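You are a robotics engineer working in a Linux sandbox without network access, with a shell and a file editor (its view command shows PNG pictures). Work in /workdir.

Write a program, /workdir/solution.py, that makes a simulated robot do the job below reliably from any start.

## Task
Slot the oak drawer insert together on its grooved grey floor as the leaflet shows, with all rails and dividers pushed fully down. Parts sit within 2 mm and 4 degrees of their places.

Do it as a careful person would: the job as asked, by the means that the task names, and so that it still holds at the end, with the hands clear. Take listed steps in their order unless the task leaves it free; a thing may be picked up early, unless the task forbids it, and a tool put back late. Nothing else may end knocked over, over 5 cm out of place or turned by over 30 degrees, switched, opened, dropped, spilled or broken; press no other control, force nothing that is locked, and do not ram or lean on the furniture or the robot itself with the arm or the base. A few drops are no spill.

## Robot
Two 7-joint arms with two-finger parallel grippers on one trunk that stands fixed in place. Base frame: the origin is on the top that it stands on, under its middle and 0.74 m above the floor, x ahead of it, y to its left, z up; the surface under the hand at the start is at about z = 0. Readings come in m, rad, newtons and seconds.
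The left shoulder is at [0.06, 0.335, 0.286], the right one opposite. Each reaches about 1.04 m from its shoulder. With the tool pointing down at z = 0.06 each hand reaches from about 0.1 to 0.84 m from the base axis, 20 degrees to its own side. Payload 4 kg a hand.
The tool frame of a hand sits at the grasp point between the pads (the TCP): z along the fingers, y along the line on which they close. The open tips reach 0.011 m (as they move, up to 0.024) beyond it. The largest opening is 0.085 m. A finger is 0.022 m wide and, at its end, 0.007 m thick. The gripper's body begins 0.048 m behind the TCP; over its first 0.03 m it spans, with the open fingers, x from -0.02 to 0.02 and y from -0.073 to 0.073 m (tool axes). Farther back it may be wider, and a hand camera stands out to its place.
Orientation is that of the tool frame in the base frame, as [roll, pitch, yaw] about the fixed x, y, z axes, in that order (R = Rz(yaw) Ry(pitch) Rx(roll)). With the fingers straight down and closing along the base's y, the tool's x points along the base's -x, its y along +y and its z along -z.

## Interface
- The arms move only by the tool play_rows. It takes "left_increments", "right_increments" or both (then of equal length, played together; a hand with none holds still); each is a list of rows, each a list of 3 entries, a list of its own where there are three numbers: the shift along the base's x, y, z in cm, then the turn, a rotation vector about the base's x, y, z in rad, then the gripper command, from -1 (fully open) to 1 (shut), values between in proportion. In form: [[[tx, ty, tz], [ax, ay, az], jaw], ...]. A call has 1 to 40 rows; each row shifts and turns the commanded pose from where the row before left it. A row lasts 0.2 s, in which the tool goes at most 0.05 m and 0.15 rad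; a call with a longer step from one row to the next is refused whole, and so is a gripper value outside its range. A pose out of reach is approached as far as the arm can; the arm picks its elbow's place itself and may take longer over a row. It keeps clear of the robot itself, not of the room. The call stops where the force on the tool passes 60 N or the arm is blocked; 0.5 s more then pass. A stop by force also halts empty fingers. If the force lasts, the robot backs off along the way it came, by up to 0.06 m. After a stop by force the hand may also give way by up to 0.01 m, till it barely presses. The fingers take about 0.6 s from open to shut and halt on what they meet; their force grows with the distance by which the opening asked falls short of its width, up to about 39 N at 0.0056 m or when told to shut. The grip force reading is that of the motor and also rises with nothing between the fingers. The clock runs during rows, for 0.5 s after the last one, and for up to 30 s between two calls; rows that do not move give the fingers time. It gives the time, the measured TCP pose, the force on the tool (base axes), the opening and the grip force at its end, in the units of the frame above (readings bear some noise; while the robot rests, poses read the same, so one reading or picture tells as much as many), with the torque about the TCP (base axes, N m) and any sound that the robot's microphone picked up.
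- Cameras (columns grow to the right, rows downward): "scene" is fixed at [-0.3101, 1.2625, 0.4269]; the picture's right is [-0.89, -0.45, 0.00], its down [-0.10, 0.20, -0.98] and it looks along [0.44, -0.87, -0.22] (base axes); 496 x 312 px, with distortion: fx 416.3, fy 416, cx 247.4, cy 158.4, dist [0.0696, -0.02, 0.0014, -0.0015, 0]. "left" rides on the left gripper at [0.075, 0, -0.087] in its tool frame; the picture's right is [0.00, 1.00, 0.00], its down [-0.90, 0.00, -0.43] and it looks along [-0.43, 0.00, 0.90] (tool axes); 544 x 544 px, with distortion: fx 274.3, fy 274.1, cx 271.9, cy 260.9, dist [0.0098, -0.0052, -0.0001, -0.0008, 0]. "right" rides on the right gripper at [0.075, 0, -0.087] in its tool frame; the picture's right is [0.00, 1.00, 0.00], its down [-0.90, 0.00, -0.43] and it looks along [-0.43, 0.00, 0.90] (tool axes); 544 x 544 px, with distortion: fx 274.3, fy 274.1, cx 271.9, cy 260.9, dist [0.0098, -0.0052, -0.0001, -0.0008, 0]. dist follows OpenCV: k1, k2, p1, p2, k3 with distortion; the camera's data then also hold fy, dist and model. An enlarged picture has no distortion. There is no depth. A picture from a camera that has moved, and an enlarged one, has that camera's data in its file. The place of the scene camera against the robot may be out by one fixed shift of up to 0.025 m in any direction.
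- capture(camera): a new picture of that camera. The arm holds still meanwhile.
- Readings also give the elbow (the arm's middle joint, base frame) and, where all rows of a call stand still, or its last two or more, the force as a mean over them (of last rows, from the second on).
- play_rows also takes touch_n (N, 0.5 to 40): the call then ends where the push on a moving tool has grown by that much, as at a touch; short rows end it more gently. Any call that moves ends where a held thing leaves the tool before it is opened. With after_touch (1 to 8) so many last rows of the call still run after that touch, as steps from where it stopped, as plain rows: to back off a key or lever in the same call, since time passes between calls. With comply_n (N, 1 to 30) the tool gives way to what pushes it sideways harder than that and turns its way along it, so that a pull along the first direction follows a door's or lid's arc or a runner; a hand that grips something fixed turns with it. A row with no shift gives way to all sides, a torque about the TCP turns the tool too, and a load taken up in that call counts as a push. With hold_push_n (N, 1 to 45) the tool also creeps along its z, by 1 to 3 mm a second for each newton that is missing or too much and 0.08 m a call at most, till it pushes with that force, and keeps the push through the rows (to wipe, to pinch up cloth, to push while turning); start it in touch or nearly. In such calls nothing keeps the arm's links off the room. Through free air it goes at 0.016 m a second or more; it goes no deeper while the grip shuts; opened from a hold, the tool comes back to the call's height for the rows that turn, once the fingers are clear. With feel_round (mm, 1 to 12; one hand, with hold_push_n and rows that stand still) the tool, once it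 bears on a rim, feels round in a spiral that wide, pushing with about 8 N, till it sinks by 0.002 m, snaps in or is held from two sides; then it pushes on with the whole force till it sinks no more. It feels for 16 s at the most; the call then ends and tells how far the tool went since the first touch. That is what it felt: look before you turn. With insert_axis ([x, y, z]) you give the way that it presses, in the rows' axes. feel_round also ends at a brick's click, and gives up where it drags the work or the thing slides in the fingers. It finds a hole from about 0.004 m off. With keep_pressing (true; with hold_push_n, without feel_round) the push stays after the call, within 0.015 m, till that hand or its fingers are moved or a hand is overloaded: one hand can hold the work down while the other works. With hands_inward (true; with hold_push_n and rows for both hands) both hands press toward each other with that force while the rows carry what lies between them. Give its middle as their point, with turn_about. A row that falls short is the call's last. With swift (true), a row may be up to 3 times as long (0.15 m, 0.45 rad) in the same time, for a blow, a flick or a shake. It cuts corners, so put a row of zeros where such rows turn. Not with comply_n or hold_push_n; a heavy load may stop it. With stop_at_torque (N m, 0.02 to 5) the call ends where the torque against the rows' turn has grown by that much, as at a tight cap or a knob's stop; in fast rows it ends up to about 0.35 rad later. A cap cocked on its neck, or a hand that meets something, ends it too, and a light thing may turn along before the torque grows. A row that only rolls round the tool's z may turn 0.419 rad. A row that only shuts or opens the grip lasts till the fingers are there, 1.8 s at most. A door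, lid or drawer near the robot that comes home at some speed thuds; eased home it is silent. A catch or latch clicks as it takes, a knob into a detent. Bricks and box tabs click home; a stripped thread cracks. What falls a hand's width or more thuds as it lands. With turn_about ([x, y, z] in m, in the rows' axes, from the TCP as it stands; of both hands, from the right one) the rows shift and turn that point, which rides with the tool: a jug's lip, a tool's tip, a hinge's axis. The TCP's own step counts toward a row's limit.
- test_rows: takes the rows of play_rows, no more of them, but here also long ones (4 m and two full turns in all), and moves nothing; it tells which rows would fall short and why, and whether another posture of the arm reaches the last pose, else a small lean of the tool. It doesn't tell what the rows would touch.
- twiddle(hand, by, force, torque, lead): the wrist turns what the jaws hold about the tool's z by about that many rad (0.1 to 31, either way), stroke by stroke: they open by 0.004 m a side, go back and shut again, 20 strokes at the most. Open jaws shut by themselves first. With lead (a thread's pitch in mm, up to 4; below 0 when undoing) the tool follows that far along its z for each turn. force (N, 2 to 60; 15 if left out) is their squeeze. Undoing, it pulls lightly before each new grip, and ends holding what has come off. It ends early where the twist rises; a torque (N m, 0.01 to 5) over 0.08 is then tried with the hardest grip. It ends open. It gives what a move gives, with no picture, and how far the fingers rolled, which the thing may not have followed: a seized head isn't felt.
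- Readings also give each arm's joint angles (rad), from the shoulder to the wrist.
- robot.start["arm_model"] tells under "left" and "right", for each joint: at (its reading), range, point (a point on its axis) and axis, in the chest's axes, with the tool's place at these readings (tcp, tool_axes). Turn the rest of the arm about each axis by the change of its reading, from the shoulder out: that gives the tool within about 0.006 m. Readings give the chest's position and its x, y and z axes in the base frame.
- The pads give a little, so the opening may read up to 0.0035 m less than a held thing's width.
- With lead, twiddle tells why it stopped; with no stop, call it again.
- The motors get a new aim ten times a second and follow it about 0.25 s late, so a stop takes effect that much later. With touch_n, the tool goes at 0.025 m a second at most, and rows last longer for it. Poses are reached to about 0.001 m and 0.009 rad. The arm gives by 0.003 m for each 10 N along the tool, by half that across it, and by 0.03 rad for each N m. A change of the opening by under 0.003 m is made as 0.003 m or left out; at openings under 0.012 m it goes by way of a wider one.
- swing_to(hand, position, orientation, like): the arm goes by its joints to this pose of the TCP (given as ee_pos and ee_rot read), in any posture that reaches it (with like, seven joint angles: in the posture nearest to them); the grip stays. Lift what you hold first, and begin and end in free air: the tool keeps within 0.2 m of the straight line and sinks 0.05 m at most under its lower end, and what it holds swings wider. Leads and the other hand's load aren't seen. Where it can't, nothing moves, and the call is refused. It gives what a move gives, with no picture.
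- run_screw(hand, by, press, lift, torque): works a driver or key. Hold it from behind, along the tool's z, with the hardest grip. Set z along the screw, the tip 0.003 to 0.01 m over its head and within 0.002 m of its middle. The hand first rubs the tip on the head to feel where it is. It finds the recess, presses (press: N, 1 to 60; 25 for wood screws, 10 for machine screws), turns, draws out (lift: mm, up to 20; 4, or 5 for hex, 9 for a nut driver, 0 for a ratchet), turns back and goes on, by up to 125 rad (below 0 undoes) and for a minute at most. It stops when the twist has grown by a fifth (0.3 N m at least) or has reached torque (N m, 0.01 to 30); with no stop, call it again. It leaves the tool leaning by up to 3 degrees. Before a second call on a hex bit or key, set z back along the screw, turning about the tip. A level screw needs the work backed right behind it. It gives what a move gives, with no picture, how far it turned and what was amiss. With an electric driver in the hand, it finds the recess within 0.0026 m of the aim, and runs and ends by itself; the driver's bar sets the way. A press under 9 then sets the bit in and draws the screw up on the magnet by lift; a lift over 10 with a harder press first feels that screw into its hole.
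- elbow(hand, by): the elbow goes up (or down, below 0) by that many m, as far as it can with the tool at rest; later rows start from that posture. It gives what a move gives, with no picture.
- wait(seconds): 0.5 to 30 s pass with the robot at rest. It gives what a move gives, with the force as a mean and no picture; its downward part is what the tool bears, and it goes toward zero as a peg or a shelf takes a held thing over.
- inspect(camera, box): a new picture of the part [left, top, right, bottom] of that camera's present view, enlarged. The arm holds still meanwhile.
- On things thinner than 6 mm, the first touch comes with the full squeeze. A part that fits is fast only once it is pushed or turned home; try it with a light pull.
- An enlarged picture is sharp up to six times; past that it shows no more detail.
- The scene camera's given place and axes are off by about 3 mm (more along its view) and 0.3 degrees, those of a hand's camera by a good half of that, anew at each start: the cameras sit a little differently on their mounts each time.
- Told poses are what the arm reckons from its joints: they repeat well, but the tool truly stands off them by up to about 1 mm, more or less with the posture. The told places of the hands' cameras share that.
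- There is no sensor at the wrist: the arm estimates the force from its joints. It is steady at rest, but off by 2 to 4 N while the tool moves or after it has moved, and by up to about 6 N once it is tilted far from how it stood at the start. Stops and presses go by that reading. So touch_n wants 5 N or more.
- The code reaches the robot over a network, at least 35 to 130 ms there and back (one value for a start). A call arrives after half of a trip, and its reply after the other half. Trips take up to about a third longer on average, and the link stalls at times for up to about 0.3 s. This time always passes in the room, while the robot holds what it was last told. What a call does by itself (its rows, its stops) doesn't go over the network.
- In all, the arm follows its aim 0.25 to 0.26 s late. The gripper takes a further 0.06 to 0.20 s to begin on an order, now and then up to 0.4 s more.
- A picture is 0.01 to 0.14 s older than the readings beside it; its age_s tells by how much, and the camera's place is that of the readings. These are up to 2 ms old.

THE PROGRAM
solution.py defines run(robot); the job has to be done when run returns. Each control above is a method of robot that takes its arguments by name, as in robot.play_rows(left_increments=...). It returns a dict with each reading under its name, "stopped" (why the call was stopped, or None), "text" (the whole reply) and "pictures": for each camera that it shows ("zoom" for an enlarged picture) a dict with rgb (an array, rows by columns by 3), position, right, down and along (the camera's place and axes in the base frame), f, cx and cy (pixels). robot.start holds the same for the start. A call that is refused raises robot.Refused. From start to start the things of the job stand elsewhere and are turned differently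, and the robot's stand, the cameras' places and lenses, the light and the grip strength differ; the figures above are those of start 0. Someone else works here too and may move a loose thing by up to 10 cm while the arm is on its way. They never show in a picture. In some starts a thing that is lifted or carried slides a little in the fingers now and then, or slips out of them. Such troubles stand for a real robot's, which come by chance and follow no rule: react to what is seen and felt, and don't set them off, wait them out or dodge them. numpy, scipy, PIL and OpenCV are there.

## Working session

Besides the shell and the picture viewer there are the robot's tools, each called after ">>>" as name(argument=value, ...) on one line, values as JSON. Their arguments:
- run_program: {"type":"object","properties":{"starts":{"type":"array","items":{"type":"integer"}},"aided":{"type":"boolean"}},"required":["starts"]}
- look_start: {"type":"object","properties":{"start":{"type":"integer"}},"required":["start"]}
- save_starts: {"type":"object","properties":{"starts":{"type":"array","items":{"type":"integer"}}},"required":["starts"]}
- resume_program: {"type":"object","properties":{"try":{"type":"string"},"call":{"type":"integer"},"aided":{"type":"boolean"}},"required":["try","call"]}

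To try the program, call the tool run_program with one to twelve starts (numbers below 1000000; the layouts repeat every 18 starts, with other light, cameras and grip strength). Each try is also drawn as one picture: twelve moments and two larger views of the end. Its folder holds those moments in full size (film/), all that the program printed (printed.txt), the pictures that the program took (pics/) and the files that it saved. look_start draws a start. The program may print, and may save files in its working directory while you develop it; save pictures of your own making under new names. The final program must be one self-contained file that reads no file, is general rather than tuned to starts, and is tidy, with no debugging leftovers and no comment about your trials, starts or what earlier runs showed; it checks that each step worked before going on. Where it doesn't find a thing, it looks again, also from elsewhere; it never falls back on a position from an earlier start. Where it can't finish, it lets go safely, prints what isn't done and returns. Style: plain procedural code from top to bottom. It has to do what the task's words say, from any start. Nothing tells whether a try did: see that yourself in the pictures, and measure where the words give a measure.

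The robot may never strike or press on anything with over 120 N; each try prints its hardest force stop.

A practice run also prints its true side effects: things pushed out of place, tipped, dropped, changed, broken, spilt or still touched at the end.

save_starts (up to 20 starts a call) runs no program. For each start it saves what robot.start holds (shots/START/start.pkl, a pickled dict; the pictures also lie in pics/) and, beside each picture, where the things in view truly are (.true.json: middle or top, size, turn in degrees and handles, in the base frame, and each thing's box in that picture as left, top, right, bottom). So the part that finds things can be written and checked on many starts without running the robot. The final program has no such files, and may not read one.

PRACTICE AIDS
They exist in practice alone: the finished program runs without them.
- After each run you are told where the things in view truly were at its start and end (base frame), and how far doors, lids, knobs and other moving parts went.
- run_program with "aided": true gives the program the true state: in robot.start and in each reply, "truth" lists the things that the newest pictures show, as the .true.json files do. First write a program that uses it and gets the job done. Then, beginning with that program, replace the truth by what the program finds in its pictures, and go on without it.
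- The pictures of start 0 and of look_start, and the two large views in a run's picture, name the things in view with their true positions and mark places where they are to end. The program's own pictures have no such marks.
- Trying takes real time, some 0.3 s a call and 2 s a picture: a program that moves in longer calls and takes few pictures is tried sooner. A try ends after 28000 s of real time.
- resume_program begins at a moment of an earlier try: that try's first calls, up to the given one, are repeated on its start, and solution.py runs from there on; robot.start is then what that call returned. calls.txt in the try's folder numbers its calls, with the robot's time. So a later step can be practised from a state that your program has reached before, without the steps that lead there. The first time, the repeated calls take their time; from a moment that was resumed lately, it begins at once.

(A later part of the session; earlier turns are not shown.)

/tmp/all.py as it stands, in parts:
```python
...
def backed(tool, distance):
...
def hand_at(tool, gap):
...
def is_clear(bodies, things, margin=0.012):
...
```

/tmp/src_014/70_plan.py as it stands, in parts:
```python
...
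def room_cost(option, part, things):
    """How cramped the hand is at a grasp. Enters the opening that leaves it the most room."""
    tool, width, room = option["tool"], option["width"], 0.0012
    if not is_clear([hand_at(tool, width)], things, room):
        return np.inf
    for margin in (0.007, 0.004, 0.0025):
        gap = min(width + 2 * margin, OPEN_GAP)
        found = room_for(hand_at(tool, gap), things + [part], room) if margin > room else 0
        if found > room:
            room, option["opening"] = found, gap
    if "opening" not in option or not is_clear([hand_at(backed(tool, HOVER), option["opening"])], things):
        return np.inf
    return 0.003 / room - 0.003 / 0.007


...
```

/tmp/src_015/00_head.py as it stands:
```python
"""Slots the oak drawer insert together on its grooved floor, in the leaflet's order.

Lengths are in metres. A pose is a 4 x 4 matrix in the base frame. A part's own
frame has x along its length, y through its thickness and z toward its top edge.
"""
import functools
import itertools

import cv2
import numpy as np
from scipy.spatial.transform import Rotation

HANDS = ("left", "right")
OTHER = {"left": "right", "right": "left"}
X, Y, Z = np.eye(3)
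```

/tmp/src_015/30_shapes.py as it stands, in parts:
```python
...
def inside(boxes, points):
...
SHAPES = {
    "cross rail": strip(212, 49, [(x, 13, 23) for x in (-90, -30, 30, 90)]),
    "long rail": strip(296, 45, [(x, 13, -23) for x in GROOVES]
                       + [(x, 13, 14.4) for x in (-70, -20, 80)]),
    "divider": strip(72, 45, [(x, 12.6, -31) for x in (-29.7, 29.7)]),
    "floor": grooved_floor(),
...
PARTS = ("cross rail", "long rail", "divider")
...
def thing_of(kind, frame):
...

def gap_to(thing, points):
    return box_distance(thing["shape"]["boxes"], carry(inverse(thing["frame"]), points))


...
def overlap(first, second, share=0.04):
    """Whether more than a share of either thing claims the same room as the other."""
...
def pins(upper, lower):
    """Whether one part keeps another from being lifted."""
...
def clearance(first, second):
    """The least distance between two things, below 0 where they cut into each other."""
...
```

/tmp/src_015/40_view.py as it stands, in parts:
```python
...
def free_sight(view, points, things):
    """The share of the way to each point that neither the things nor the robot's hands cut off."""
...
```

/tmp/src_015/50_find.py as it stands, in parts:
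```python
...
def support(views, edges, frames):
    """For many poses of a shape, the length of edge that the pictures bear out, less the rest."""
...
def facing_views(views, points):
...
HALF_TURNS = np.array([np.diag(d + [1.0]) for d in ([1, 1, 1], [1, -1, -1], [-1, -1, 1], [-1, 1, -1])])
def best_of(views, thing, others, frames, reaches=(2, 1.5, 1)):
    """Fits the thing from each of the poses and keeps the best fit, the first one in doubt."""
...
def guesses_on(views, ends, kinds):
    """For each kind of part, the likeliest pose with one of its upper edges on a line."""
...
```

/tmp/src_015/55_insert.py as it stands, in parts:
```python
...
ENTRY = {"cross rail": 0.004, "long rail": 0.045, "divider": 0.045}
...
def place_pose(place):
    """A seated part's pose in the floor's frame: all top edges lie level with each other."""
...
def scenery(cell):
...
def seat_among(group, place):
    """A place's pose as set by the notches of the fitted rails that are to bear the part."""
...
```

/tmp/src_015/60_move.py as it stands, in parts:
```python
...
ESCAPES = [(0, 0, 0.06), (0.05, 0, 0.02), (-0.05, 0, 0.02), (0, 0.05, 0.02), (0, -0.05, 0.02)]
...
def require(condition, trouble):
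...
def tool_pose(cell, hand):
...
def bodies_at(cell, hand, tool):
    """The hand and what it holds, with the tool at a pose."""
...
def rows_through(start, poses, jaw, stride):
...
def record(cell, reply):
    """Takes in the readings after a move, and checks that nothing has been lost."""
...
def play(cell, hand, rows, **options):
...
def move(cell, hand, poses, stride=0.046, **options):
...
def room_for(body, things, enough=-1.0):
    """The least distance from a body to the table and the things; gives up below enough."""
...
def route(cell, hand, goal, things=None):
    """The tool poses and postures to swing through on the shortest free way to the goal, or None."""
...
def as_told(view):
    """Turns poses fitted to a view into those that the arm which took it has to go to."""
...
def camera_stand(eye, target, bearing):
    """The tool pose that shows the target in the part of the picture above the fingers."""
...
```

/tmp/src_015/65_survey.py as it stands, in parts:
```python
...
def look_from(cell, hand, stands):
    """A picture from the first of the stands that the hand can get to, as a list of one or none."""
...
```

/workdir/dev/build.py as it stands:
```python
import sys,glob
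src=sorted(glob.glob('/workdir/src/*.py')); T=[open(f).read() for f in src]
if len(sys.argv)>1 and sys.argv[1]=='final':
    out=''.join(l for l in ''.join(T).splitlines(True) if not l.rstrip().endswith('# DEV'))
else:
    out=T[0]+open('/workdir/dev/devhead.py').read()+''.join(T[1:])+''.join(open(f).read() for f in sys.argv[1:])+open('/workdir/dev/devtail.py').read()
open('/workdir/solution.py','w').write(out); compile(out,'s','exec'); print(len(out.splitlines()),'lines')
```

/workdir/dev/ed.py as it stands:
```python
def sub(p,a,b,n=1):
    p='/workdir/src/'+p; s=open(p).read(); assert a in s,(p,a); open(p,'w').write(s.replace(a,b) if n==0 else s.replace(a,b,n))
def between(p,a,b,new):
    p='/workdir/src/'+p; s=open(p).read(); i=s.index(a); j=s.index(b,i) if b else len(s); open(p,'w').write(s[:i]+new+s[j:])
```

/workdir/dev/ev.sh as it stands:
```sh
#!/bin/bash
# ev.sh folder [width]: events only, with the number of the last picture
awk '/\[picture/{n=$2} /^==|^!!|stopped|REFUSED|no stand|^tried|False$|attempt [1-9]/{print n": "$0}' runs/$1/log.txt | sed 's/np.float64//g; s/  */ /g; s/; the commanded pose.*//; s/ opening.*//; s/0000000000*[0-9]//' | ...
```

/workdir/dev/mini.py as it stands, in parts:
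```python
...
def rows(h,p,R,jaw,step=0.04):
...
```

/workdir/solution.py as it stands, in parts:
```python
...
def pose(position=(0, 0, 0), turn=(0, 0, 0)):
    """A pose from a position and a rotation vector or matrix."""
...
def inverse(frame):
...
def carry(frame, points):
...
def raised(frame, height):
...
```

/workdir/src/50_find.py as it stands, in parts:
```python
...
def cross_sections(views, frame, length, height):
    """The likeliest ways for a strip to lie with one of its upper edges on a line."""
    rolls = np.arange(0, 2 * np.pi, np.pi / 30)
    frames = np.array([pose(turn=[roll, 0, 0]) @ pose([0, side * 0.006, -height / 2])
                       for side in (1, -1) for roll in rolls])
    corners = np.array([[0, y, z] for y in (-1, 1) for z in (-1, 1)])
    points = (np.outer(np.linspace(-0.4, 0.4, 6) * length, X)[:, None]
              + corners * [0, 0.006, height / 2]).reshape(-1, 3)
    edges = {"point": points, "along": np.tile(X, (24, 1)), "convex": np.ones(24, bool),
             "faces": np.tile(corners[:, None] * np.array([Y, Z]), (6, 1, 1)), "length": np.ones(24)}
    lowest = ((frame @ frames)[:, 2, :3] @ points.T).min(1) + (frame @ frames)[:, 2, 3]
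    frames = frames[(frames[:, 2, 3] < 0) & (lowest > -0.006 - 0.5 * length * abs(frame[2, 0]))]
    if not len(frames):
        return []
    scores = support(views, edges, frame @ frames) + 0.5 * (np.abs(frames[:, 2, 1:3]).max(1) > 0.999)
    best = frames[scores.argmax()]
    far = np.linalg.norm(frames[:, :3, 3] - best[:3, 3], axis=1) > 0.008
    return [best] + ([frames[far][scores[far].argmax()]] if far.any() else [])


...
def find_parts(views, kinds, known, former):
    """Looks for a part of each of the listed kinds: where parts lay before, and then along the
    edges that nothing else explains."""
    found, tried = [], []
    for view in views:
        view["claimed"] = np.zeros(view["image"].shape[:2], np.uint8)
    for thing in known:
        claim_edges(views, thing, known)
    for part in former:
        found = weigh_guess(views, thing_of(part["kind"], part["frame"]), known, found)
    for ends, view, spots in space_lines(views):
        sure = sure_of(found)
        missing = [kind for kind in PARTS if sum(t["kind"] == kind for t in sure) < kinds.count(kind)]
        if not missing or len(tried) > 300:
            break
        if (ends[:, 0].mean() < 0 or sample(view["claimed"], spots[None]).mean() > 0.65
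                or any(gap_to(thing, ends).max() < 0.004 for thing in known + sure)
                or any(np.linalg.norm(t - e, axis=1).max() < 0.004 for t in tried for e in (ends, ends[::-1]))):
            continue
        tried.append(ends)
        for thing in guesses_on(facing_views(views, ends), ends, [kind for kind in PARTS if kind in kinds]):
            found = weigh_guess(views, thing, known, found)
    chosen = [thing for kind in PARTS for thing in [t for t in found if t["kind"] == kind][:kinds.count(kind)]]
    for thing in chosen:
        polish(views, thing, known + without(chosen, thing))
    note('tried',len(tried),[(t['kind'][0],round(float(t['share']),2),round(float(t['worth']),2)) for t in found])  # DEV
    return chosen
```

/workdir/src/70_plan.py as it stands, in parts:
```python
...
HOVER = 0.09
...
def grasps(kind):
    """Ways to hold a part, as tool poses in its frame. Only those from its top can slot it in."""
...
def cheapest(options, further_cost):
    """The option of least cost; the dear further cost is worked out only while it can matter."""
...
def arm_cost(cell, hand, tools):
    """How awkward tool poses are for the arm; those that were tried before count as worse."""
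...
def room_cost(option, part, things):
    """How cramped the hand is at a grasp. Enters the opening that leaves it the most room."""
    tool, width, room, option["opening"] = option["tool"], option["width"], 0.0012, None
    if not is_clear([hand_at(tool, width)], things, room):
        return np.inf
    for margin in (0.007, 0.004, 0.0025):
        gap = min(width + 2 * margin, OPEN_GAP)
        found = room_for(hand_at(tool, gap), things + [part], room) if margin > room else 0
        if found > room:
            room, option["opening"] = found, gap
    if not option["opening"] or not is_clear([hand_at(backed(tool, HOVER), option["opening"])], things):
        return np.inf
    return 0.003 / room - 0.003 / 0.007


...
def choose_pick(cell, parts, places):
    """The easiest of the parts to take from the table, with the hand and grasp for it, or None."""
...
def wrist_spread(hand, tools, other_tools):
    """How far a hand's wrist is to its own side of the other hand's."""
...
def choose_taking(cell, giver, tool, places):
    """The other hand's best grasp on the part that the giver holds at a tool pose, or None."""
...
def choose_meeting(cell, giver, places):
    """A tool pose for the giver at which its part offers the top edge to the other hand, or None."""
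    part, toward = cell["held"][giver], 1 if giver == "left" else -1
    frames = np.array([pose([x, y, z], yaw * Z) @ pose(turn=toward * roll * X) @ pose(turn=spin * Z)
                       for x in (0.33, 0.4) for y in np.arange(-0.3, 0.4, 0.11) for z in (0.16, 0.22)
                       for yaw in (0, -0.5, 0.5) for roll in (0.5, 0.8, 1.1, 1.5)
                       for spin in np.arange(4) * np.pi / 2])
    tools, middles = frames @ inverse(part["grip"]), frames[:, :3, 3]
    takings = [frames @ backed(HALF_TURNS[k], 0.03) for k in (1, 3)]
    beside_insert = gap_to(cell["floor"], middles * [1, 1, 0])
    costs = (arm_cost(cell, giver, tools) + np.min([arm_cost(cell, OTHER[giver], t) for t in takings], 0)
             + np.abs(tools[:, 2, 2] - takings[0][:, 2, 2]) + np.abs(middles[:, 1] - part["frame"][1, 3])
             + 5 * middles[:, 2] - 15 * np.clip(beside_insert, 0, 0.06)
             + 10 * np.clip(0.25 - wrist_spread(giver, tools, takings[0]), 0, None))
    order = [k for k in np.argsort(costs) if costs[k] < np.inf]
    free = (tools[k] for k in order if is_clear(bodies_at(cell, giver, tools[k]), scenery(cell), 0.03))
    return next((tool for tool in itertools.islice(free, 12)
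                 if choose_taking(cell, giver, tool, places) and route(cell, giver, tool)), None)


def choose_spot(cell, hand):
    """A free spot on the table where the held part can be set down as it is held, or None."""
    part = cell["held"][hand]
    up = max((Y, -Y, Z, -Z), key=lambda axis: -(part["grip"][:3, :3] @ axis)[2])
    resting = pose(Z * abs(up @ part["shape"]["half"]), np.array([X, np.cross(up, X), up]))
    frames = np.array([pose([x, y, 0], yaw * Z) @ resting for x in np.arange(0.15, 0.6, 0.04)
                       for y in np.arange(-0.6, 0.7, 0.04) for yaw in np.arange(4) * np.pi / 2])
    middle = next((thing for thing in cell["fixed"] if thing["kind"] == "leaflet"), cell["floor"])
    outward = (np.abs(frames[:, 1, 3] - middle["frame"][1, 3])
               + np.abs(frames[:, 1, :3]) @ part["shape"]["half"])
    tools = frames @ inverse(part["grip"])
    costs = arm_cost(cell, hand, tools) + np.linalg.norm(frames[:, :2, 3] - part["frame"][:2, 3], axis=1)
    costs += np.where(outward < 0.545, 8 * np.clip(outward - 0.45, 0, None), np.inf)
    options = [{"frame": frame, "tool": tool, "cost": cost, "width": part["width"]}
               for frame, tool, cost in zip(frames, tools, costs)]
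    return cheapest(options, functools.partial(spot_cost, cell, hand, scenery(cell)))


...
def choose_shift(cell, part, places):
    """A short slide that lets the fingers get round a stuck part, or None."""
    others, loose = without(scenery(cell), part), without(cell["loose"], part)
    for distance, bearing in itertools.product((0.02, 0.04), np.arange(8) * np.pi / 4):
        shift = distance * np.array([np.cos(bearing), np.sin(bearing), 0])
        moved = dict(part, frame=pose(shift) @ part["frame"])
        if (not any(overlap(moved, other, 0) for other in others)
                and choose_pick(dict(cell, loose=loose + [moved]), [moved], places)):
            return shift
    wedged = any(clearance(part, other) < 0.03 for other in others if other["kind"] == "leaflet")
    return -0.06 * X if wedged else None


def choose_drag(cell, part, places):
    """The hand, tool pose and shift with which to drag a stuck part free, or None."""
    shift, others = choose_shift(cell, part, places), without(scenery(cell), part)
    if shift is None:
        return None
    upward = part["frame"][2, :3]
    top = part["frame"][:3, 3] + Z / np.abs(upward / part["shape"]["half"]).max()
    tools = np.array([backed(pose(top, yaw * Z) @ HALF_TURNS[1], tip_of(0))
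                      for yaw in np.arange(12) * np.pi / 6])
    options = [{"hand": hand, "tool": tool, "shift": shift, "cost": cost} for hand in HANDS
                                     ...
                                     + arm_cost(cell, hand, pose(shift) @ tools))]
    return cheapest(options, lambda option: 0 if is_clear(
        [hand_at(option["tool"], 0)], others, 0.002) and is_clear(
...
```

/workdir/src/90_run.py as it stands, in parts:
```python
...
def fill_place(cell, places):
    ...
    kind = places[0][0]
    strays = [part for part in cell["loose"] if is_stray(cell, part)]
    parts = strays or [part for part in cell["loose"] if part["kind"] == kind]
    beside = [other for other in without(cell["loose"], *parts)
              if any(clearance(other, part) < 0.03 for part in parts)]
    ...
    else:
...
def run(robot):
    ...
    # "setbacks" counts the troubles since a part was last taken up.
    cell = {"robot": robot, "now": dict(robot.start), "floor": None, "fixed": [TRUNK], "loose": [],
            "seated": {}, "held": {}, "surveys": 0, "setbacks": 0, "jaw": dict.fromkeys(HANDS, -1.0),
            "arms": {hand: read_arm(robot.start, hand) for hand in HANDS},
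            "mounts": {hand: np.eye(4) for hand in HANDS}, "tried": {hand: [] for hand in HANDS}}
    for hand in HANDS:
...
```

```bash
cd /workdir && cp -r src /tmp/src_018pre && python3 - <<'E'
import sys; sys.path.insert(0,'dev')
from ed import *
between('70_plan.py','    return cheapest(options, lambda option: 0 if is_clear(',None,'''    return cheapest(options, functools.partial(drag_cost, others))


def drag_cost(things, option):
    pressing, hovering = hand_at(option["tool"], 0), hand_at(backed(option["tool"], HOVER), 0)
    return 0 if is_clear([pressing], things, 0.002) and is_clear([hovering], things) else np.inf
''')
sub('70_plan.py','''    tool, width, room, option["opening"] = option["tool"], option["width"], 0.0012, None
''','''    tool, width, room = option["tool"], option["width"], 0.0012
    option["opening"] = None
''')
E
python3 dev/build.py final; grep -nE '^.{101,}$' src/*.py | grep -v '# DEV'; which black autopep8 pyflakes flake8 pylint; python3 -c "import pyflakes" 
```

```text
1750 lines
src/30_shapes.py:30:        points = np.outer((cuts[piece] + cuts[piece + 1]) / 2, along) + np.c_[first, second] @ across
src/30_shapes.py:127:    return upper is not lower and overlap(upper, dict(lower, frame=raised(lower["frame"], 0.015)), 0)
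src/40_view.py:24:    """Direction in the picture of edges given in camera axes; its length is their foreshortening."""
src/40_view.py:115:    colours = cv2.remap(view["image"], grid, None, cv2.INTER_LINEAR, borderMode=cv2.BORDER_REPLICATE)
src/40_view.py:120:    place = steps[2:-2] + (after - before) / np.maximum(2 * (2 * here - before - after), 1e-6) * crest
src/45_fit.py:50:                weight = found["clear"] * found["length"] / 0.006 / reach ** 2 / (1 + miss ** 2) ** 2
src/50_find.py:154:             "faces": np.tile(corners[:, None] * np.array([Y, Z]), (6, 1, 1)), "length": np.ones(24)}
src/50_find.py:159:    scores = support(views, edges, frame @ frames) + 0.5 * (np.abs(frames[:, 2, 1:3]).max(1) > 0.999)
src/50_find.py:166:HALF_TURNS = np.array([np.diag(d + [1.0]) for d in ([1, 1, 1], [1, -1, -1], [-1, -1, 1], [-1, 1, -1])])
src/50_find.py:187:    best_of(views, thing, others, [frame @ ridge @ pose(turn=roll * X) @ inverse(ridge) for roll in rolls])
src/50_find.py:220:    """Fits a guess; gives the list of finds, with it if it is borne out and the best at its spot."""
src/50_find.py:229:    found = [t for k, t in enumerate(found) if not any(overlap(t, other) for other in known + found[:k])]
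src/50_find.py:247:        missing = [kind for kind in PARTS if sum(t["kind"] == kind for t in sure) < kinds.count(kind)]
src/50_find.py:252:                or any(np.linalg.norm(t - e, axis=1).max() < 0.004 for t in tried for e in (ends, ends[::-1]))):
src/50_find.py:255:        for thing in guesses_on(facing_views(views, ends), ends, [kind for kind in PARTS if kind in kinds]):
src/50_find.py:257:    chosen = [thing for kind in PARTS for thing in [t for t in found if t["kind"] == kind][:kinds.count(kind)]]
src/52_tint.py:13:    grid = np.stack(np.meshgrid(*[np.linspace(step / 2 - half, half - step / 2, round(2 * half / step))
src/52_tint.py:16:    point, normal = np.nonzero(inside(shape["boxes"], grid) & ~inside(shape["boxes"], grid + step * normals))
src/52_tint.py:26:    dark = free_sight(view, points, [t for t in known if t["kind"] in ("divider", "cross rack", "long rack")])
src/52_tint.py:33:    """For many poses of a divider, the area of dark wood that it shows, less that of other colours."""
src/52_tint.py:51:    middles = carry(floor["frame"], chance.uniform([-0.17, -0.13, 0.01], [0.17, 0.13, 0.07], (3000, 3)))
src/55_insert.py:29:    return [floor] + [dict(thing_of(place[0], floor["frame"] @ place_pose(place)), give=give, place=place)
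src/55_insert.py:45:    return [thing for thing in things if thing["kind"] in PARTS + ("floor", "cross rack", "long rack")]
src/55_insert.py:57:            shifts.append(carry(inverse(nominal) @ rail["frame"] @ inverse(relative), crossing) - crossing)
src/55_insert.py:73:    return any(np.linalg.norm(miss.mean(0)) < 0.002 and np.abs(miss).max() < 0.0025 for miss in misses)
src/60_move.py:66:        record(cell, cell["robot"].play_rows(**{hand + "_increments": rows[first:first + 40]}, **options))
src/60_move.py:72:    play(cell, hand, rows_through(tool_pose(cell, hand), poses, cell["jaw"][hand], stride), **options)
src/60_move.py:95:        corners = carry(thing["frame"], np.array(list(itertools.product(*thing["shape"]["bounds"].T))))
src/60_move.py:118:    """The tool poses and postures to swing through on the shortest free way to the goal, or None."""
src/60_move.py:142:            ways = sorted(ways + [(spent[k] + efforts[k, 1], spent[k], (*way, k)) for k in unreached])
src/60_move.py:150:        ways = [[pose(share * np.array(shift)) @ tool for share in (0.3, 0.6, 1)] for shift in ESCAPES]
src/60_move.py:151:        rooms = [[min(room_for(body, things) for body in bodies_at(cell, hand, between)) for between in way]
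src/65_survey.py:20:        if room > 0.05 and is_clear(bodies_at(cell, hand, stand), scenery(cell)) and route(cell, hand, stand):
src/65_survey.py:37:        views += look_from(cell, hand, stands[np.argsort(arm_cost(cell, hand, stands), kind="stable")])
src/65_survey.py:48:            views += look_from(cell, hand, [camera_stand([*eye + shift, 0.46], [*target, 0.02], bearing)
src/65_survey.py:93:    for _ in range(min(kinds.count("divider") - [part["kind"] for part in found].count("divider"), 2)):
src/70_plan.py:6:GRIP_SPOTS = {"cross rail": (0, -60, 60), "long rail": (7, -45, 57, -100, 103, -118, 118), "divider": (0, -8, 8)}
src/70_plan.py:29:            tips = pose(entry + way * (depth - 0.011 * abs(np.sin(lean))), axes) @ pose(turn=lean * Y)
src/70_plan.py:30:            strain = (4 * lever + 120 * lever ** 2) * (2 if depth < 0.015 and style == "face" else 1)
src/70_plan.py:70:    if not option["opening"] or not is_clear([hand_at(backed(tool, HOVER), option["opening"])], things):
src/70_plan.py:76:    """What it costs to open the fingers where a part is set; a hand that holds it needs a way there."""
src/70_plan.py:78:    if cost < np.inf and hand in cell["held"] and not route(cell, hand, raised(option["tool"], HOVER)):
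src/70_plan.py:92:    return cheapest(options, functools.partial(setting_cost, cell, hand, places[0][0], scenery(cell)))
src/70_plan.py:120:        usable = [grasp for grasp in grasps(part["kind"]) if (part["frame"] @ grasp["tool"])[2, 2] < -0.68]
src/70_plan.py:129:    return (backed(tools, 0.25) - backed(other_tools, 0.25))[..., 1, 3] * (1 if hand == "left" else -1)
src/70_plan.py:138:    best = cheapest(options, functools.partial(grasp_cost, cell, scenery(cell) + [giving], places, {}))
src/70_plan.py:146:    """A tool pose for the giver at which its part offers the top edge to the other hand, or None."""
src/70_plan.py:149:                       for x in (0.33, 0.4) for y in np.arange(-0.3, 0.4, 0.11) for z in (0.16, 0.22)
src/70_plan.py:155:    costs = (arm_cost(cell, giver, tools) + np.min([arm_cost(cell, OTHER[giver], t) for t in takings], 0)
src/70_plan.py:156:             + np.abs(tools[:, 2, 2] - takings[0][:, 2, 2]) + np.abs(middles[:, 1] - part["frame"][1, 3])
src/70_plan.py:160:    free = (tools[k] for k in order if is_clear(bodies_at(cell, giver, tools[k]), scenery(cell), 0.03))
src/70_plan.py:176:    costs = arm_cost(cell, hand, tools) + np.linalg.norm(frames[:, :2, 3] - part["frame"][:2, 3], axis=1)
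src/80_work.py:8:                   for z in np.arange(-0.01, 0.0161, 0.002) for pitch in np.arange(-0.7, 0.71, 0.05)])
src/80_work.py:54:    return as_told(view) @ seat_among(group, slot["place"]) @ slot["turning"] @ inverse(part["grip"])
src/80_work.py:127:    require(room < np.inf and slot["tool"][2, 2] < -0.75, f"a {part['kind']} has slid too far in the fingers")
src/80_work.py:128:    move(cell, hand, [raised(slot["tool"], height) for height in (HOVER, ENTRY[part["kind"]] + 0.012)],
src/90_run.py:11:    return "stuck" in part or (np.abs(points[:, :2]) < SHAPES["floor"]["half"][:2] - 0.001).all(1).any()
src/90_run.py:16:    stuck = next((part for part in parts if choose_pick(dict(cell, seated=()), [part], places)), None)
src/90_run.py:21:        if choose_pick(dict(cell, seated=set(cell["seated"]) - {blocker["place"]}), [blocker], places):
src/90_run.py:79:            "seated": {}, "held": {}, "surveys": 0, "setbacks": 0, "jaw": dict.fromkeys(HANDS, -1.0),
src/90_run.py:104:    for clear_up in (free_hands, functools.partial(park, hand="left"), functools.partial(park, hand="right")):which: no black in (/usr/local/sbin:/usr/local/bin:/usr/sbin:/usr/bin:/sbin:/bin)
which: no autopep8 in (/usr/local/sbin:/usr/local/bin:/usr/sbin:/usr/bin:/sbin:/bin)
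which: no pyflakes in (/usr/local/sbin:/usr/local/bin:/usr/sbin:/usr/bin:/sbin:/bin)
which: no flake8 in (/usr/local/sbin:/usr/local/bin:/usr/sbin:/usr/bin:/sbin:/bin)
which: no pylint in (/usr/local/sbin:/usr/local/bin:/usr/sbin:/usr/bin:/sbin:/bin)
Traceback (most recent call last):
  File "<string>", line 1, in <module>
    import pyflakes
ModuleNotFoundError: No module named 'pyflakes'
```

```bash
cd /workdir && cp solution.py /tmp/before_wrap.py && python3 - <<'E'
import sys; sys.path.insert(0,'dev')
from ed import *
f='30_shapes.py'
sub(f,'''        points = np.outer((cuts[piece] + cuts[piece + 1]) / 2, along) + np.c_[first, second] @ across
''','''        points = (np.outer((cuts[piece] + cuts[piece + 1]) / 2, along)
                  + np.c_[first, second] @ across)
''')
sub(f,'''    return upper is not lower and overlap(upper, dict(lower, frame=raised(lower["frame"], 0.015)), 0)
''','''    lifted = dict(lower, frame=raised(lower["frame"], 0.015))
    return upper is not lower and overlap(upper, lifted, 0)
''')
f='40_view.py'
sub(f,'"""Direction in the picture of edges given in camera axes; its length is their foreshortening."""','"""Direction in the picture of edges given in camera axes, as long as they appear."""')
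sub(f,'''    colours = cv2.remap(view["image"], grid, None, cv2.INTER_LINEAR, borderMode=cv2.BORDER_REPLICATE)
''','''    colours = cv2.remap(view["image"], grid, None, cv2.INTER_LINEAR,
                        borderMode=cv2.BORDER_REPLICATE)
''')
sub(f,'''    place = steps[2:-2] + (after - before) / np.maximum(2 * (2 * here - before - after), 1e-6) * crest
''','''    bend = np.maximum(2 * (2 * here - before - after), 1e-6)
    place = steps[2:-2] + (after - before) / bend * crest
''')
f='45_fit.py'
sub(f,'''                weight = found["clear"] * found["length"] / 0.006 / reach ** 2 / (1 + miss ** 2) ** 2
''','''                weight = (found["clear"] * found["length"] / 0.006 / reach ** 2
                          / (1 + miss ** 2) ** 2)
''')
f='50_find.py'
sub(f,'''"convex": np.ones(24, bool),
             "faces": np.tile(corners[:, None] * np.array([Y, Z]), (6, 1, 1)), "length": np.ones(24)}
''','''"convex": np.ones(24, bool),
             "faces": np.tile(corners[:, None] * np.array([Y, Z]), (6, 1, 1)),
             "length": np.ones(24)}
''')
sub(f,'''    scores = support(views, edges, frame @ frames) + 0.5 * (np.abs(frames[:, 2, 1:3]).max(1) > 0.999)
''','''    square = np.abs(frames[:, 2, 1:3]).max(1) > 0.999
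    scores = support(views, edges, frame @ frames) + 0.5 * square
''')
sub(f,'''HALF_TURNS = np.array([np.diag(d + [1.0]) for d in ([1, 1, 1], [1, -1, -1], [-1, -1, 1], [-1, 1, -1])])
''','''HALF_TURNS = np.array([np.diag(signs + [1.0])
                       for signs in ([1, 1, 1], [1, -1, -1], [-1, -1, 1], [-1, 1, -1])])
''')
sub(f,'''    best_of(views, thing, others, [frame @ ridge @ pose(turn=roll * X) @ inverse(ridge) for roll in rolls])
''','''    best_of(views, thing, others,
            [frame @ ridge @ pose(turn=roll * X) @ inverse(ridge) for roll in rolls])
''')
sub(f,'"""Fits a guess; gives the list of finds, with it if it is borne out and the best at its spot."""','"""Fits a guess, and adds it to the finds if it is borne out and the best at its spot."""')
sub(f,'''    found = [t for k, t in enumerate(found) if not any(overlap(t, other) for other in known + found[:k])]
''','''    found = [t for k, t in enumerate(found)
             if not any(overlap(t, other) for other in known + found[:k])]
''')
sub(f,'''        missing = [kind for kind in PARTS if sum(t["kind"] == kind for t in sure) < kinds.count(kind)]
''','''        missing = [kind for kind in PARTS if len(of_kind(sure, kind)) < kinds.count(kind)]
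''')
sub(f,'''                or any(np.linalg.norm(t - e, axis=1).max() < 0.004 for t in tried for e in (ends, ends[::-1]))):
''','''                or any(np.linalg.norm(line - way, axis=1).max() < 0.004
                       for line in tried for way in (ends, ends[::-1]))):
''')
sub(f,'''        for thing in guesses_on(facing_views(views, ends), ends, [kind for kind in PARTS if kind in kinds]):
''','''        for thing in guesses_on(facing_views(views, ends), ends, wanted):
''')
sub(f,'''    found, tried = [], []
    for view in views:
        view["claimed"]''','''    found, tried, wanted = [], [], [kind for kind in PARTS if kind in kinds]
    for view in views:
        view["claimed"]''')
sub(f,'''    chosen = [thing for kind in PARTS for thing in [t for t in found if t["kind"] == kind][:kinds.count(kind)]]
''','''    chosen = [thing for kind in wanted for thing in of_kind(found, kind)[:kinds.count(kind)]]
''')
sub('30_shapes.py','''def gap_to(thing, points):''','''def of_kind(things, *kinds):
    return [thing for thing in things if thing["kind"] in kinds]


def gap_to(thing, points):''')
f='52_tint.py'
sub(f,'''    grid = np.stack(np.meshgrid(*[np.linspace(step / 2 - half, half - step / 2, round(2 * half / step))
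                                  for half in shape["half"]]), -1).reshape(-1, 1, 3)
''','''    ticks = [np.linspace(step / 2 - half, half - step / 2, round(2 * half / step))
             for half in shape["half"]]
    grid = np.stack(np.meshgrid(*ticks), -1).reshape(-1, 1, 3)
''')
sub(f,'''    point, normal = np.nonzero(inside(shape["boxes"], grid) & ~inside(shape["boxes"], grid + step * normals))
''','''    point, normal = np.nonzero(inside(shape["boxes"], grid)
                               & ~inside(shape["boxes"], grid + step * normals))
''')
sub(f,'''    dark = free_sight(view, points, [t for t in known if t["kind"] in ("divider", "cross rack", "long rack")])
''','''    dark = free_sight(view, points, of_kind(known, "divider", "cross rack", "long rack"))
''')
sub(f,'"""For many poses of a divider, the area of dark wood that it shows, less that of other colours."""','"""For many poses of a divider, the area of dark wood on it, less that of other colours."""')
sub(f,'''    middles = carry(floor["frame"], chance.uniform([-0.17, -0.13, 0.01], [0.17, 0.13, 0.07], (3000, 3)))
''','''    middles = carry(floor["frame"],
                    chance.uniform([-0.17, -0.13, 0.01], [0.17, 0.13, 0.07], (3000, 3)))
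''')
f='55_insert.py'
sub(f,'''    return [floor] + [dict(thing_of(place[0], floor["frame"] @ place_pose(place)), give=give, place=place)
                      for place in cell["seated"]]
''','''    return [floor] + [dict(thing_of(place[0], floor["frame"] @ place_pose(place)),
                           give=give, place=place) for place in cell["seated"]]
''')
sub(f,'''    return [thing for thing in things if thing["kind"] in PARTS + ("floor", "cross rack", "long rack")]
''','''    return of_kind(things, *PARTS, "floor", "cross rack", "long rack")
''')
sub(f,'''            shifts.append(carry(inverse(nominal) @ rail["frame"] @ inverse(relative), crossing) - crossing)
''','''            astray = inverse(nominal) @ rail["frame"] @ inverse(relative)
            shifts.append(carry(astray, crossing) - crossing)
''')
sub(f,'''    return any(np.linalg.norm(miss.mean(0)) < 0.002 and np.abs(miss).max() < 0.0025 for miss in misses)
''','''    return any(np.linalg.norm(miss.mean(0)) < 0.002 and np.abs(miss).max() < 0.0025
               for miss in misses)
''')
f='60_move.py'
sub(f,'''        record(cell, cell["robot"].play_rows(**{hand + "_increments": rows[first:first + 40]}, **options))
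''','''        batch = {f"{hand}_increments": rows[first:first + 40]}
        record(cell, cell["robot"].play_rows(**batch, **options))
''')
sub(f,'''    play(cell, hand, rows_through(tool_pose(cell, hand), poses, cell["jaw"][hand], stride), **options)
''','''    rows = rows_through(tool_pose(cell, hand), poses, cell["jaw"][hand], stride)
    play(cell, hand, rows, **options)
''')
sub(f,'''        corners = carry(thing["frame"], np.array(list(itertools.product(*thing["shape"]["bounds"].T))))
''','''        corners = carry(thing["frame"],
                        np.array(list(itertools.product(*thing["shape"]["bounds"].T))))
''')
sub(f,'"""The tool poses and postures to swing through on the shortest free way to the goal, or None."""','"""The tool poses and postures along the shortest free way to the goal, or None."""')
sub(f,'''            ways = sorted(ways + [(spent[k] + efforts[k, 1], spent[k], (*way, k)) for k in unreached])
''','''            ways += [(spent[k] + efforts[k, 1], spent[k], (*way, k)) for k in unreached]
            ways.sort()
''')
sub(f,'''        ways = [[pose(share * np.array(shift)) @ tool for share in (0.3, 0.6, 1)] for shift in ESCAPES]
        rooms = [[min(room_for(body, things) for body in bodies_at(cell, hand, between)) for between in way]
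                 for way in ways]
''','''        ways = [[pose(share * np.array(shift)) @ tool for share in (0.3, 0.6, 1)]
                for shift in ESCAPES]
        rooms = [[min(room_for(body, things) for body in bodies_at(cell, hand, between))
                  for between in way] for way in ways]
''')
f='65_survey.py'
sub(f,'''        if room > 0.05 and is_clear(bodies_at(cell, hand, stand), scenery(cell)) and route(cell, hand, stand):
''','''        if (room > 0.05 and is_clear(bodies_at(cell, hand, stand), scenery(cell))
                and route(cell, hand, stand)):
''')
sub(f,'''        views += look_from(cell, hand, stands[np.argsort(arm_cost(cell, hand, stands), kind="stable")])
''','''        easiest_first = np.argsort(arm_cost(cell, hand, stands), kind="stable")
        views += look_from(cell, hand, stands[easiest_first])
''')
sub(f,'''            views += look_from(cell, hand, [camera_stand([*eye + shift, 0.46], [*target, 0.02], bearing)
                                            for shift in shifts])
''','''            views += look_from(cell, hand, [
                camera_stand([*eye + shift, 0.46], [*target, 0.02], bearing) for shift in shifts])
''')
sub(f,'''    for _ in range(min(kinds.count("divider") - [part["kind"] for part in found].count("divider"), 2)):
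''','''    for _ in range(min(kinds.count("divider") - len(of_kind(found, "divider")), 2)):
''')
f='70_plan.py'
sub(f,'''"long rail": (7, -45, 57, -100, 103, -118, 118), "divider": (0, -8, 8)}''','''"long rail": (7, -45, 57, -100, 103, -118, 118),
              "divider": (0, -8, 8)}''')
sub(f,'''            tips = pose(entry + way * (depth - 0.011 * abs(np.sin(lean))), axes) @ pose(turn=lean * Y)
            strain = (4 * lever + 120 * lever ** 2) * (2 if depth < 0.015 and style == "face" else 1)
''','''            spot = entry + way * (depth - 0.011 * abs(np.sin(lean)))
            tips = pose(spot, axes) @ pose(turn=lean * Y)
            shallow = style == "face" and depth < 0.015
            strain = (4 * lever + 120 * lever ** 2) * (2 if shallow else 1)
''')
sub(f,'''    if not option["opening"] or not is_clear([hand_at(backed(tool, HOVER), option["opening"])], things):
''','''    opening = option["opening"]
    if not opening or not is_clear([hand_at(backed(tool, HOVER), opening)], things):
''')
sub(f,'"""What it costs to open the fingers where a part is set; a hand that holds it needs a way there."""','"""What it costs to open the fingers where a part is set; a laden hand needs a way there."""')
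sub(f,'''    if cost < np.inf and hand in cell["held"] and not route(cell, hand, raised(option["tool"], HOVER)):
''','''    above = raised(option["tool"], HOVER)
    if cost < np.inf and hand in cell["held"] and not route(cell, hand, above):
''')
sub(f,'''    return cheapest(options, functools.partial(setting_cost, cell, hand, places[0][0], scenery(cell)))
''','''    return cheapest(options,
                    functools.partial(setting_cost, cell, hand, places[0][0], scenery(cell)))
''')
sub(f,'''        usable = [grasp for grasp in grasps(part["kind"]) if (part["frame"] @ grasp["tool"])[2, 2] < -0.68]
        pinned = any(pins(other, part) for other in things if other["kind"] in PARTS)
''','''        usable = [grasp for grasp in grasps(part["kind"])
                  if (part["frame"] @ grasp["tool"])[2, 2] < -0.68]
        pinned = any(pins(other, part) for other in of_kind(things, *PARTS))
''')
sub(f,'''    return (backed(tools, 0.25) - backed(other_tools, 0.25))[..., 1, 3] * (1 if hand == "left" else -1)
''','''    return (backed(tools, 0.25) - backed(other_tools, 0.25))[..., 1, 3] * SIDE[hand]
''')
sub('00_head.py','''X, Y, Z = np.eye(3)''','''SIDE = {"left": 1, "right": -1}
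X, Y, Z = np.eye(3)''')
sub(f,'''    best = cheapest(options, functools.partial(grasp_cost, cell, scenery(cell) + [giving], places, {}))
''','''    best = cheapest(options,
                    functools.partial(grasp_cost, cell, scenery(cell) + [giving], places, {}))
''')
sub(f,'"""A tool pose for the giver at which its part offers the top edge to the other hand, or None."""','"""A tool pose at which the giver offers its part\'s top edge to the other hand, or None."""')
between(f,'''    part, toward = cell["held"][giver], 1 if''','''def choose_spot''','''    part, things = cell["held"][giver], scenery(cell)
    ways = itertools.product((0.33, 0.4), np.arange(-0.3, 0.4, 0.11), (0.16, 0.22), (0, -0.5, 0.5),
                             SIDE[giver] * np.array([0.5, 0.8, 1.1, 1.5]), np.arange(4) * np.pi / 2)
    frames = np.array([pose([x, y, z], yaw * Z) @ pose(turn=roll * X) @ pose(turn=spin * Z)
                       for x, y, z, yaw, roll, spin in ways])
    tools, middles = frames @ inverse(part["grip"]), frames[:, :3, 3]
    takings = [frames @ backed(HALF_TURNS[k], 0.03) for k in (1, 3)]
    beside_insert = gap_to(cell["floor"], middles * [1, 1, 0])
    costs = (arm_cost(cell, giver, tools)
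             + np.min([arm_cost(cell, OTHER[giver], taking) for taking in takings], 0)
             + np.abs(tools[:, 2, 2] - takings[0][:, 2, 2])
             + np.abs(middles[:, 1] - part["frame"][1, 3])
             + 5 * middles[:, 2] - 15 * np.clip(beside_insert, 0, 0.06)
             + 10 * np.clip(0.25 - wrist_spread(giver, tools, takings[0]), 0, None))
    order = [k for k in np.argsort(costs) if costs[k] < np.inf]
    free = (tools[k] for k in order if is_clear(bodies_at(cell, giver, tools[k]), things, 0.03))
    return next((tool for tool in itertools.islice(free, 12)
                 if choose_taking(cell, giver, tool, places) and route(cell, giver, tool)), None)


''')
sub(f,'''    middle = next((thing for thing in cell["fixed"] if thing["kind"] == "leaflet"), cell["floor"])
''','''    middle = (of_kind(cell["fixed"], "leaflet") + [cell["floor"]])[0]
''')
sub(f,'''    costs = arm_cost(cell, hand, tools) + np.linalg.norm(frames[:, :2, 3] - part["frame"][:2, 3], axis=1)
''','''    costs = arm_cost(cell, hand, tools)
    costs += np.linalg.norm(frames[:, :2, 3] - part["frame"][:2, 3], axis=1)
''')
sub(f,'''    wedged = any(clearance(part, other) < 0.03 for other in others if other["kind"] == "leaflet")
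''','''    wedged = any(clearance(part, leaflet) < 0.03 for leaflet in of_kind(others, "leaflet"))
''')
f='80_work.py'
sub(f,'''                   for z in np.arange(-0.01, 0.0161, 0.002) for pitch in np.arange(-0.7, 0.71, 0.05)])
''','''                   for z in np.arange(-0.01, 0.0161, 0.002)
                   for pitch in np.arange(-0.7, 0.71, 0.05)])
''')
sub(f,'''    return as_told(view) @ seat_among(group, slot["place"]) @ slot["turning"] @ inverse(part["grip"])
''','''    seat = as_told(view) @ seat_among(group, slot["place"])
    return seat @ slot["turning"] @ inverse(part["grip"])
''')
sub(f,'''    require(room < np.inf and slot["tool"][2, 2] < -0.75, f"a {part['kind']} has slid too far in the fingers")
    move(cell, hand, [raised(slot["tool"], height) for height in (HOVER, ENTRY[part["kind"]] + 0.012)],
         touch_n=10)
''','''    require(room < np.inf and slot["tool"][2, 2] < -0.75,
            f"a {part['kind']} has slid too far in the fingers")
    heights = (HOVER, ENTRY[part["kind"]] + 0.012)
    move(cell, hand, [raised(slot["tool"], height) for height in heights], touch_n=10)
''')
f='90_run.py'
sub(f,'''    return "stuck" in part or (np.abs(points[:, :2]) < SHAPES["floor"]["half"][:2] - 0.001).all(1).any()
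''','''    over_floor = (np.abs(points[:, :2]) < SHAPES["floor"]["half"][:2] - 0.001).all(1)
    return "stuck" in part or over_floor.any()
''')
sub(f,'''    stuck = next((part for part in parts if choose_pick(dict(cell, seated=()), [part], places)), None)
''','''    emptied = dict(cell, seated=())
    stuck = next((part for part in parts if choose_pick(emptied, [part], places)), None)
''')
sub(f,'''        if choose_pick(dict(cell, seated=set(cell["seated"]) - {blocker["place"]}), [blocker], places):
''','''        remaining = set(cell["seated"]) - {blocker["place"]}
        if choose_pick(dict(cell, seated=remaining), [blocker], places):
''')
sub(f,'''    parts = strays or [part for part in cell["loose"] if part["kind"] == kind]
''','''    parts = strays or of_kind(cell["loose"], kind)
''')
sub(f,'''"loose": [],
            "seated": {}, "held": {}, "surveys": 0, "setbacks": 0, "jaw": dict.fromkeys(HANDS, -1.0),
''','''"loose": [],
            "seated": {}, "held": {}, "surveys": 0, "setbacks": 0,
            "jaw": dict.fromkeys(HANDS, -1.0),
''')
sub(f,'''    for clear_up in (free_hands, functools.partial(park, hand="left"), functools.partial(park, hand="right")):
''','''    for clear_up in [free_hands] + [functools.partial(park, hand=hand) for hand in HANDS]:
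''')
E
python3 dev/build.py final; grep -nE '^.{101,}$' solution.py; grep -n 'note(\|show(\|diff(' solution.py; time bash dev/mockall.sh
```

```text
1796 lines
182:        found["length"].append(np.diff(cuts)[piece[keep]])
1051:               for tool in tools[1:][np.diff(effort // 1, prepend=0) > 0])
    divider l:w72 x0 d10 l29 m4 c4.6 -> meet [ 0.33 -0.3   0.16] -> r:top x0 d20 l0 m7 c0.3 1s
start 0 [ 0 14 12  1] 5s
start 1 [ 0 20  4] 5s
    long rail l:w45 x7 d10 l0 m7 c3.1 -> meet [0.4  0.36 0.16] -> r:top x-45 d20 l0 m7 c0.5 1s
    divider r:w72 x0 d10 l14 m7 c3.8 -> meet [ 0.4  -0.3   0.16] -> l:top x0 d12 l0 m4 c1.1 1s
start 2 [ 0 23  8] 6s
start 3 [ 0 19  7] 4s
    divider l:w72 x0 d10 l0 m7 c3.5 -> meet [ 0.4  -0.3   0.16] -> r:top x0 d12 l0 m7 c0.4 2s
start 4 [ 0 21  7] 6s
    long rail l:top x7 d20 l0 m7 c1.1 0s
    divider l:w72 x0 d10 l14 m4 c4.3 -> meet [ 0.4  -0.3   0.16] -> r:top x0 d20 l0 m7 c0.2 1s
start 5 [ 0 17 12] 6s
start 6 [ 0 19  7] 6s
    long rail l:w45 x2 d10 l14 m7 c3.4 -> meet [0.4  0.36 0.16] -> r:top x57 d20 l0 m7 c0.8 1s
start 7 [ 0 20 10] 6s
    long rail l:w45 x2 d10 l14 m7 c3.3 -> meet [0.4  0.36 0.16] -> r:top x57 d20 l0 m7 c0.8 1s
    divider l:top x6 d12 l14 m4 c1.1 1s
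start 8 [ 0 18  9] 7s
start 9 [ 0 18  7] 4s
    long rail l:top x-118 d20 l0 m7 c6.1 -> meet [0.4  0.36 0.16] -> r:top x63 d20 l14 m7 c1.0 1s
start 10 [ 0 21  8] 5s
    long rail l:w45 x7 d10 l0 m7 c3.2 -> meet [0.4  0.36 0.16] -> r:top x-45 d20 l0 m7 c0.4 1s
start 11 [ 0 18 14] 6s
    divider r:w72 x0 d10 l29 m7 c4.5 -> meet [ 0.4  -0.3   0.16] -> l:top x0 d20 l0 m7 c0.3 1s
start 12 [ 0 22  7] 5s
    divider r:w72 x0 d10 l14 m7 c3.8 -> meet [ 0.4  -0.3   0.16] -> l:top x0 d12 l0 m3 c1.3 1s
start 13 [ 0 20  7] 5s
    long rail l:w45 x7 d10 l0 m7 c3.3 -> meet [0.4  0.36 0.16] -> r:top x-45 d20 l0 m7 c0.4 1s
    divider l:w72 x0 d10 l14 m7 c3.8 -> meet [ 0.4  -0.3   0.16] -> r:top x0 d20 l0 m7 c0.0 1s
start 14 [ 0 17 17] 6s
    long rail l:w45 x-95 d7 l14 m2 c6.3 -> meet [0.4  0.36 0.16] -> r:top x7 d20 l0 m7 c0.0 1s
    divider l:w72 x0 d10 l0 m7 c3.5 -> meet [ 0.4  -0.19  0.16] -> r:top x0 d12 l0 m7 c0.4 2s
start 15 [ 0 20 12] 8s
    long rail l:w45 x7 d10 l0 m7 c3.0 -> meet [0.4  0.36 0.16] -> r:top x-45 d20 l0 m7 c0.9 1s
start 16 [ 0 13 16] 8s
    long rail l:top x103 d20 l0 m7 c1.9 1s
    long rail l:top x-45 d20 l0 m7 c1.9 0s
start 17 [ 0 17 10] 5s
real	0m51.318s
user	1m40.713s
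sys	0m0.267s
```

```bash
cd /workdir && cat dev/devhead.py dev/devtail.py; ls /tmp/set | wc -l; cat dev/t6.py | head -40
```

```text
import pickle, time, traceback
np.set_printoptions(precision=4,suppress=True,linewidth=200)
LOG={'file':None}
def note(*a):
    print(*a,file=LOG['file'],flush=True)
def show(t):
    F=t['frame']; return f"{t['kind']:10s} {(F[:3,3]*1000).round(1)} yaw {np.degrees(np.arctan2(F[1,0],F[0,0])):.2f} tilt {np.degrees(np.arccos(np.clip(F[2,2],-1,1))):.2f}"
def diff(A,B):
    D=inverse(B)@A; return f"{(D[:3,3]*1000).round(2)} mm {(turn_between(np.eye(4),D)*1000).round(1)} mrad"
class Recorder:
    def __init__(s,robot): s.robot=robot; s.start=robot.start; s.Refused=robot.Refused; s.calls=[]; s.n=0
    def __getattr__(s,name):
        def call(**k):
            s.n+=1
            try: r=getattr(s.robot,name)(**k)
            except s.Refused as e: s.calls.append((name,k,str(e))); note('   REFUSED',name,e); raise
            s.calls.append((name,k,dict(r,pictures={c:{a:b for a,b in p.items() if a!='rgb'} for c,p in r.get('pictures',{}).items()})))
            if name=='inspect': note('   [picture',s.n,k['camera'],']')
            return r
        return call

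real_run=run
def run(robot):
    LOG['file']=open('log.txt','w'); rec=Recorder(robot); t=time.process_time()
    try: real_run(rec)
    except Exception: note(traceback.format_exc()); print(traceback.format_exc()[-600:])
    note('cpu',time.process_time()-t)
    pickle.dump({'start':robot.start,'calls':rec.calls},open('calls.pkl','wb'))
255
"""t6.py 0|1 regex  or names : find_loose on the test set"""
exec(open('/workdir/dev/sv.py').read())
import io,re
def load(name):
    cell,views=pickle.load(open(f'/tmp/set/{name}.pkl','rb'))
    for v in views: v['image']=np.float32(v['image'])
    return cell,views
if __name__=='__main__':
  names=sorted(os.path.basename(p)[:-4] for p in glob.glob('/tmp/set/*.pkl'))
  names=[n for n in names if re.search(sys.argv[2],n)][int(sys.argv[1])::2] if sys.argv[1] in '01' else sys.argv[1:]
  for name in names:
    cell,views=load(name); LOG['file']=io.StringIO(); t=time.process_time(); n0=len(cell['seated'])
    ok=find_loose(cell,views); out=LOG['file'].getvalue()
    sh=[round(float(match(views,p,scenery(cell))[0]),2) for p in cell['loose']]
    print(name,'OK ' if ok else 'MISSING',n0,len(cell['seated']),len(cell['loose']),out.split()[1],'%.0fs'%(time.process_time()-t),'min share',min(sh,default=1),*[' '.join(l.split()) for l in out.splitlines() if l.startswith('fallen')],flush=True)
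    pickle.dump(cell['loose'],open(f'/tmp/set/{name}.found','wb'))
    if len(sys.argv)==2 and sys.argv[1] not in '01':
        print(out); sheet([draw(v,scenery(cell)) for v in views],4,'/tmp/m.png',400)
```

```bash
cd /workdir && python3 dev/build.py && (timeout 500 python3 dev/t6.py 0 '01[34]_' > /tmp/a.txt 2>&1 & timeout 500 python3 dev/t6.py 1 '01[34]_' > /tmp/b.txt 2>&1; wait); cat /tmp/a.txt /tmp/b.txt | awk '{print $2}' | sort | uniq -c; grep -v ' OK ' /tmp/a.txt /tmp/b.txt | head
```

```text
1851 lines
      2 MISSING
     29 OK
/tmp/a.txt:014_start36_1064 MISSING 9 2 7 193 68s min share 0.78 fallen divider [319.6 86.3 -5.8] yaw 41.55 tilt 76.25 6 0 0 0.0 True
/tmp/b.txt:014_start36_1037 MISSING 9 2 7 181 64s min share 0.77 fallen divider [311.5 70.7 -12. ] yaw -128.93 tilt 110.68 6 0 0 0.0 True
```

```bash
cd /workdir && head -20 dev/lib.py; head dev/sv.py; bash dev/ev.sh 014_start36 | tail -30
```

```text
import glob,pickle,os,time
_T=[open(f).read() for f in sorted(glob.glob('/workdir/src/*.py'))]; _src=_T[0]+open('/workdir/dev/devhead.py').read()+''.join(_T[1:])
exec(compile(_src,'/tmp/all.py','exec')); open('/tmp/all.py','w').write(_src)
np.set_printoptions(precision=3,suppress=True,linewidth=170)
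NAMES={'grooved insert floor':'floor','cross rail':'cross rail','long rail':'long rail','short dark divider':'divider','long rail board':'long rack','cross rail board':'cross rack'}
def draw(view,things,scale=1,others=None):
    im=np.clip(view['image']*(150/np.percentile(view['image'],90)*1.3),0,255).astype(np.uint8)
    im=np.ascontiguousarray(cv2.resize(im,None,fx=scale,fy=scale,interpolation=cv2.INTER_CUBIC))
    for t in things:
        e=t['shape']['fine']; i=seen_edges(view,t,things if others is None else others)
        if not len(i): continue
        rel=inverse(view['frame'])@t['frame']; h=e['along'][i]*e['length'][i,None]*0.25
        a=(pixels(view,carry(rel,e['point'][i]-h))+.5)*scale-.5; b=(pixels(view,carry(rel,e['point'][i]+h))+.5)*scale-.5
        m=measure_edges(view,t,i,1.2); g=m['clear']*np.exp(-.5*(m['offset']/1.2)**2)
        for p,q,k in zip(a,b,g): cv2.line(im,tuple(np.int32(p*16).tolist()),tuple(np.int32(q*16).tolist()),(0,255,0) if k>.4 else (255,0,60),1,cv2.LINE_AA,4)
    return im
def sheet(ims,cols,path,size=None):
    ims=[cv2.resize(i,(size,size),interpolation=cv2.INTER_AREA) if size else i for i in ims]
    while len(ims)%cols: ims.append(ims[0]*0)
    cv2.imwrite(path,np.vstack([np.hstack(ims[i:i+cols]) for i in range(0,len(ims),cols)])[...,::-1])
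"""surveys(folder): list of survey view lists from a recorded run"""
exec(open('/workdir/dev/lib.py').read())
import sys,json
LOG['file']=sys.stdout
def new_cell(start):
    return {"robot": None, "now": dict(start), "floor": None, "fixed": [TRUNK], "loose": [],
            "seated": {}, "held": {}, "surveys": 0, "jaw": dict.fromkeys(HANDS, -1.0),
            "arms": {hand: read_arm(start, hand) for hand in HANDS},
            "mounts": {hand: np.eye(4) for hand in HANDS}, "tried": {hand: [] for hand in HANDS}}
class One:
1434: !! TROUBLE a cross rail does not go in
1434: stopped stopped in row 2 (right hand): the force on the tool changed by as much as was asked
1434: no stand right
1434: no stand right
1434: no stand right
1434: no stand right
1434: no stand right
1434: no stand right
1434: !! TROUBLE no free way for the right hand
1434: no stand right
1434: no stand right
1434: no stand right
1434: no stand right
1434: no stand right
1434: no stand right
1434: !! TROUBLE no free way for the right hand
1434: no stand right
1434: no stand right
1434: no stand right
1434: no stand right
1434: no stand right
1434: no stand right
1434: !! TROUBLE no free way for the right hand
1434: no stand right
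1434: no stand right
1434: no stand right
1434: no stand right
1434: no stand right
1434: no stand right
1434: !! TROUBLE no free way for the right hand
```

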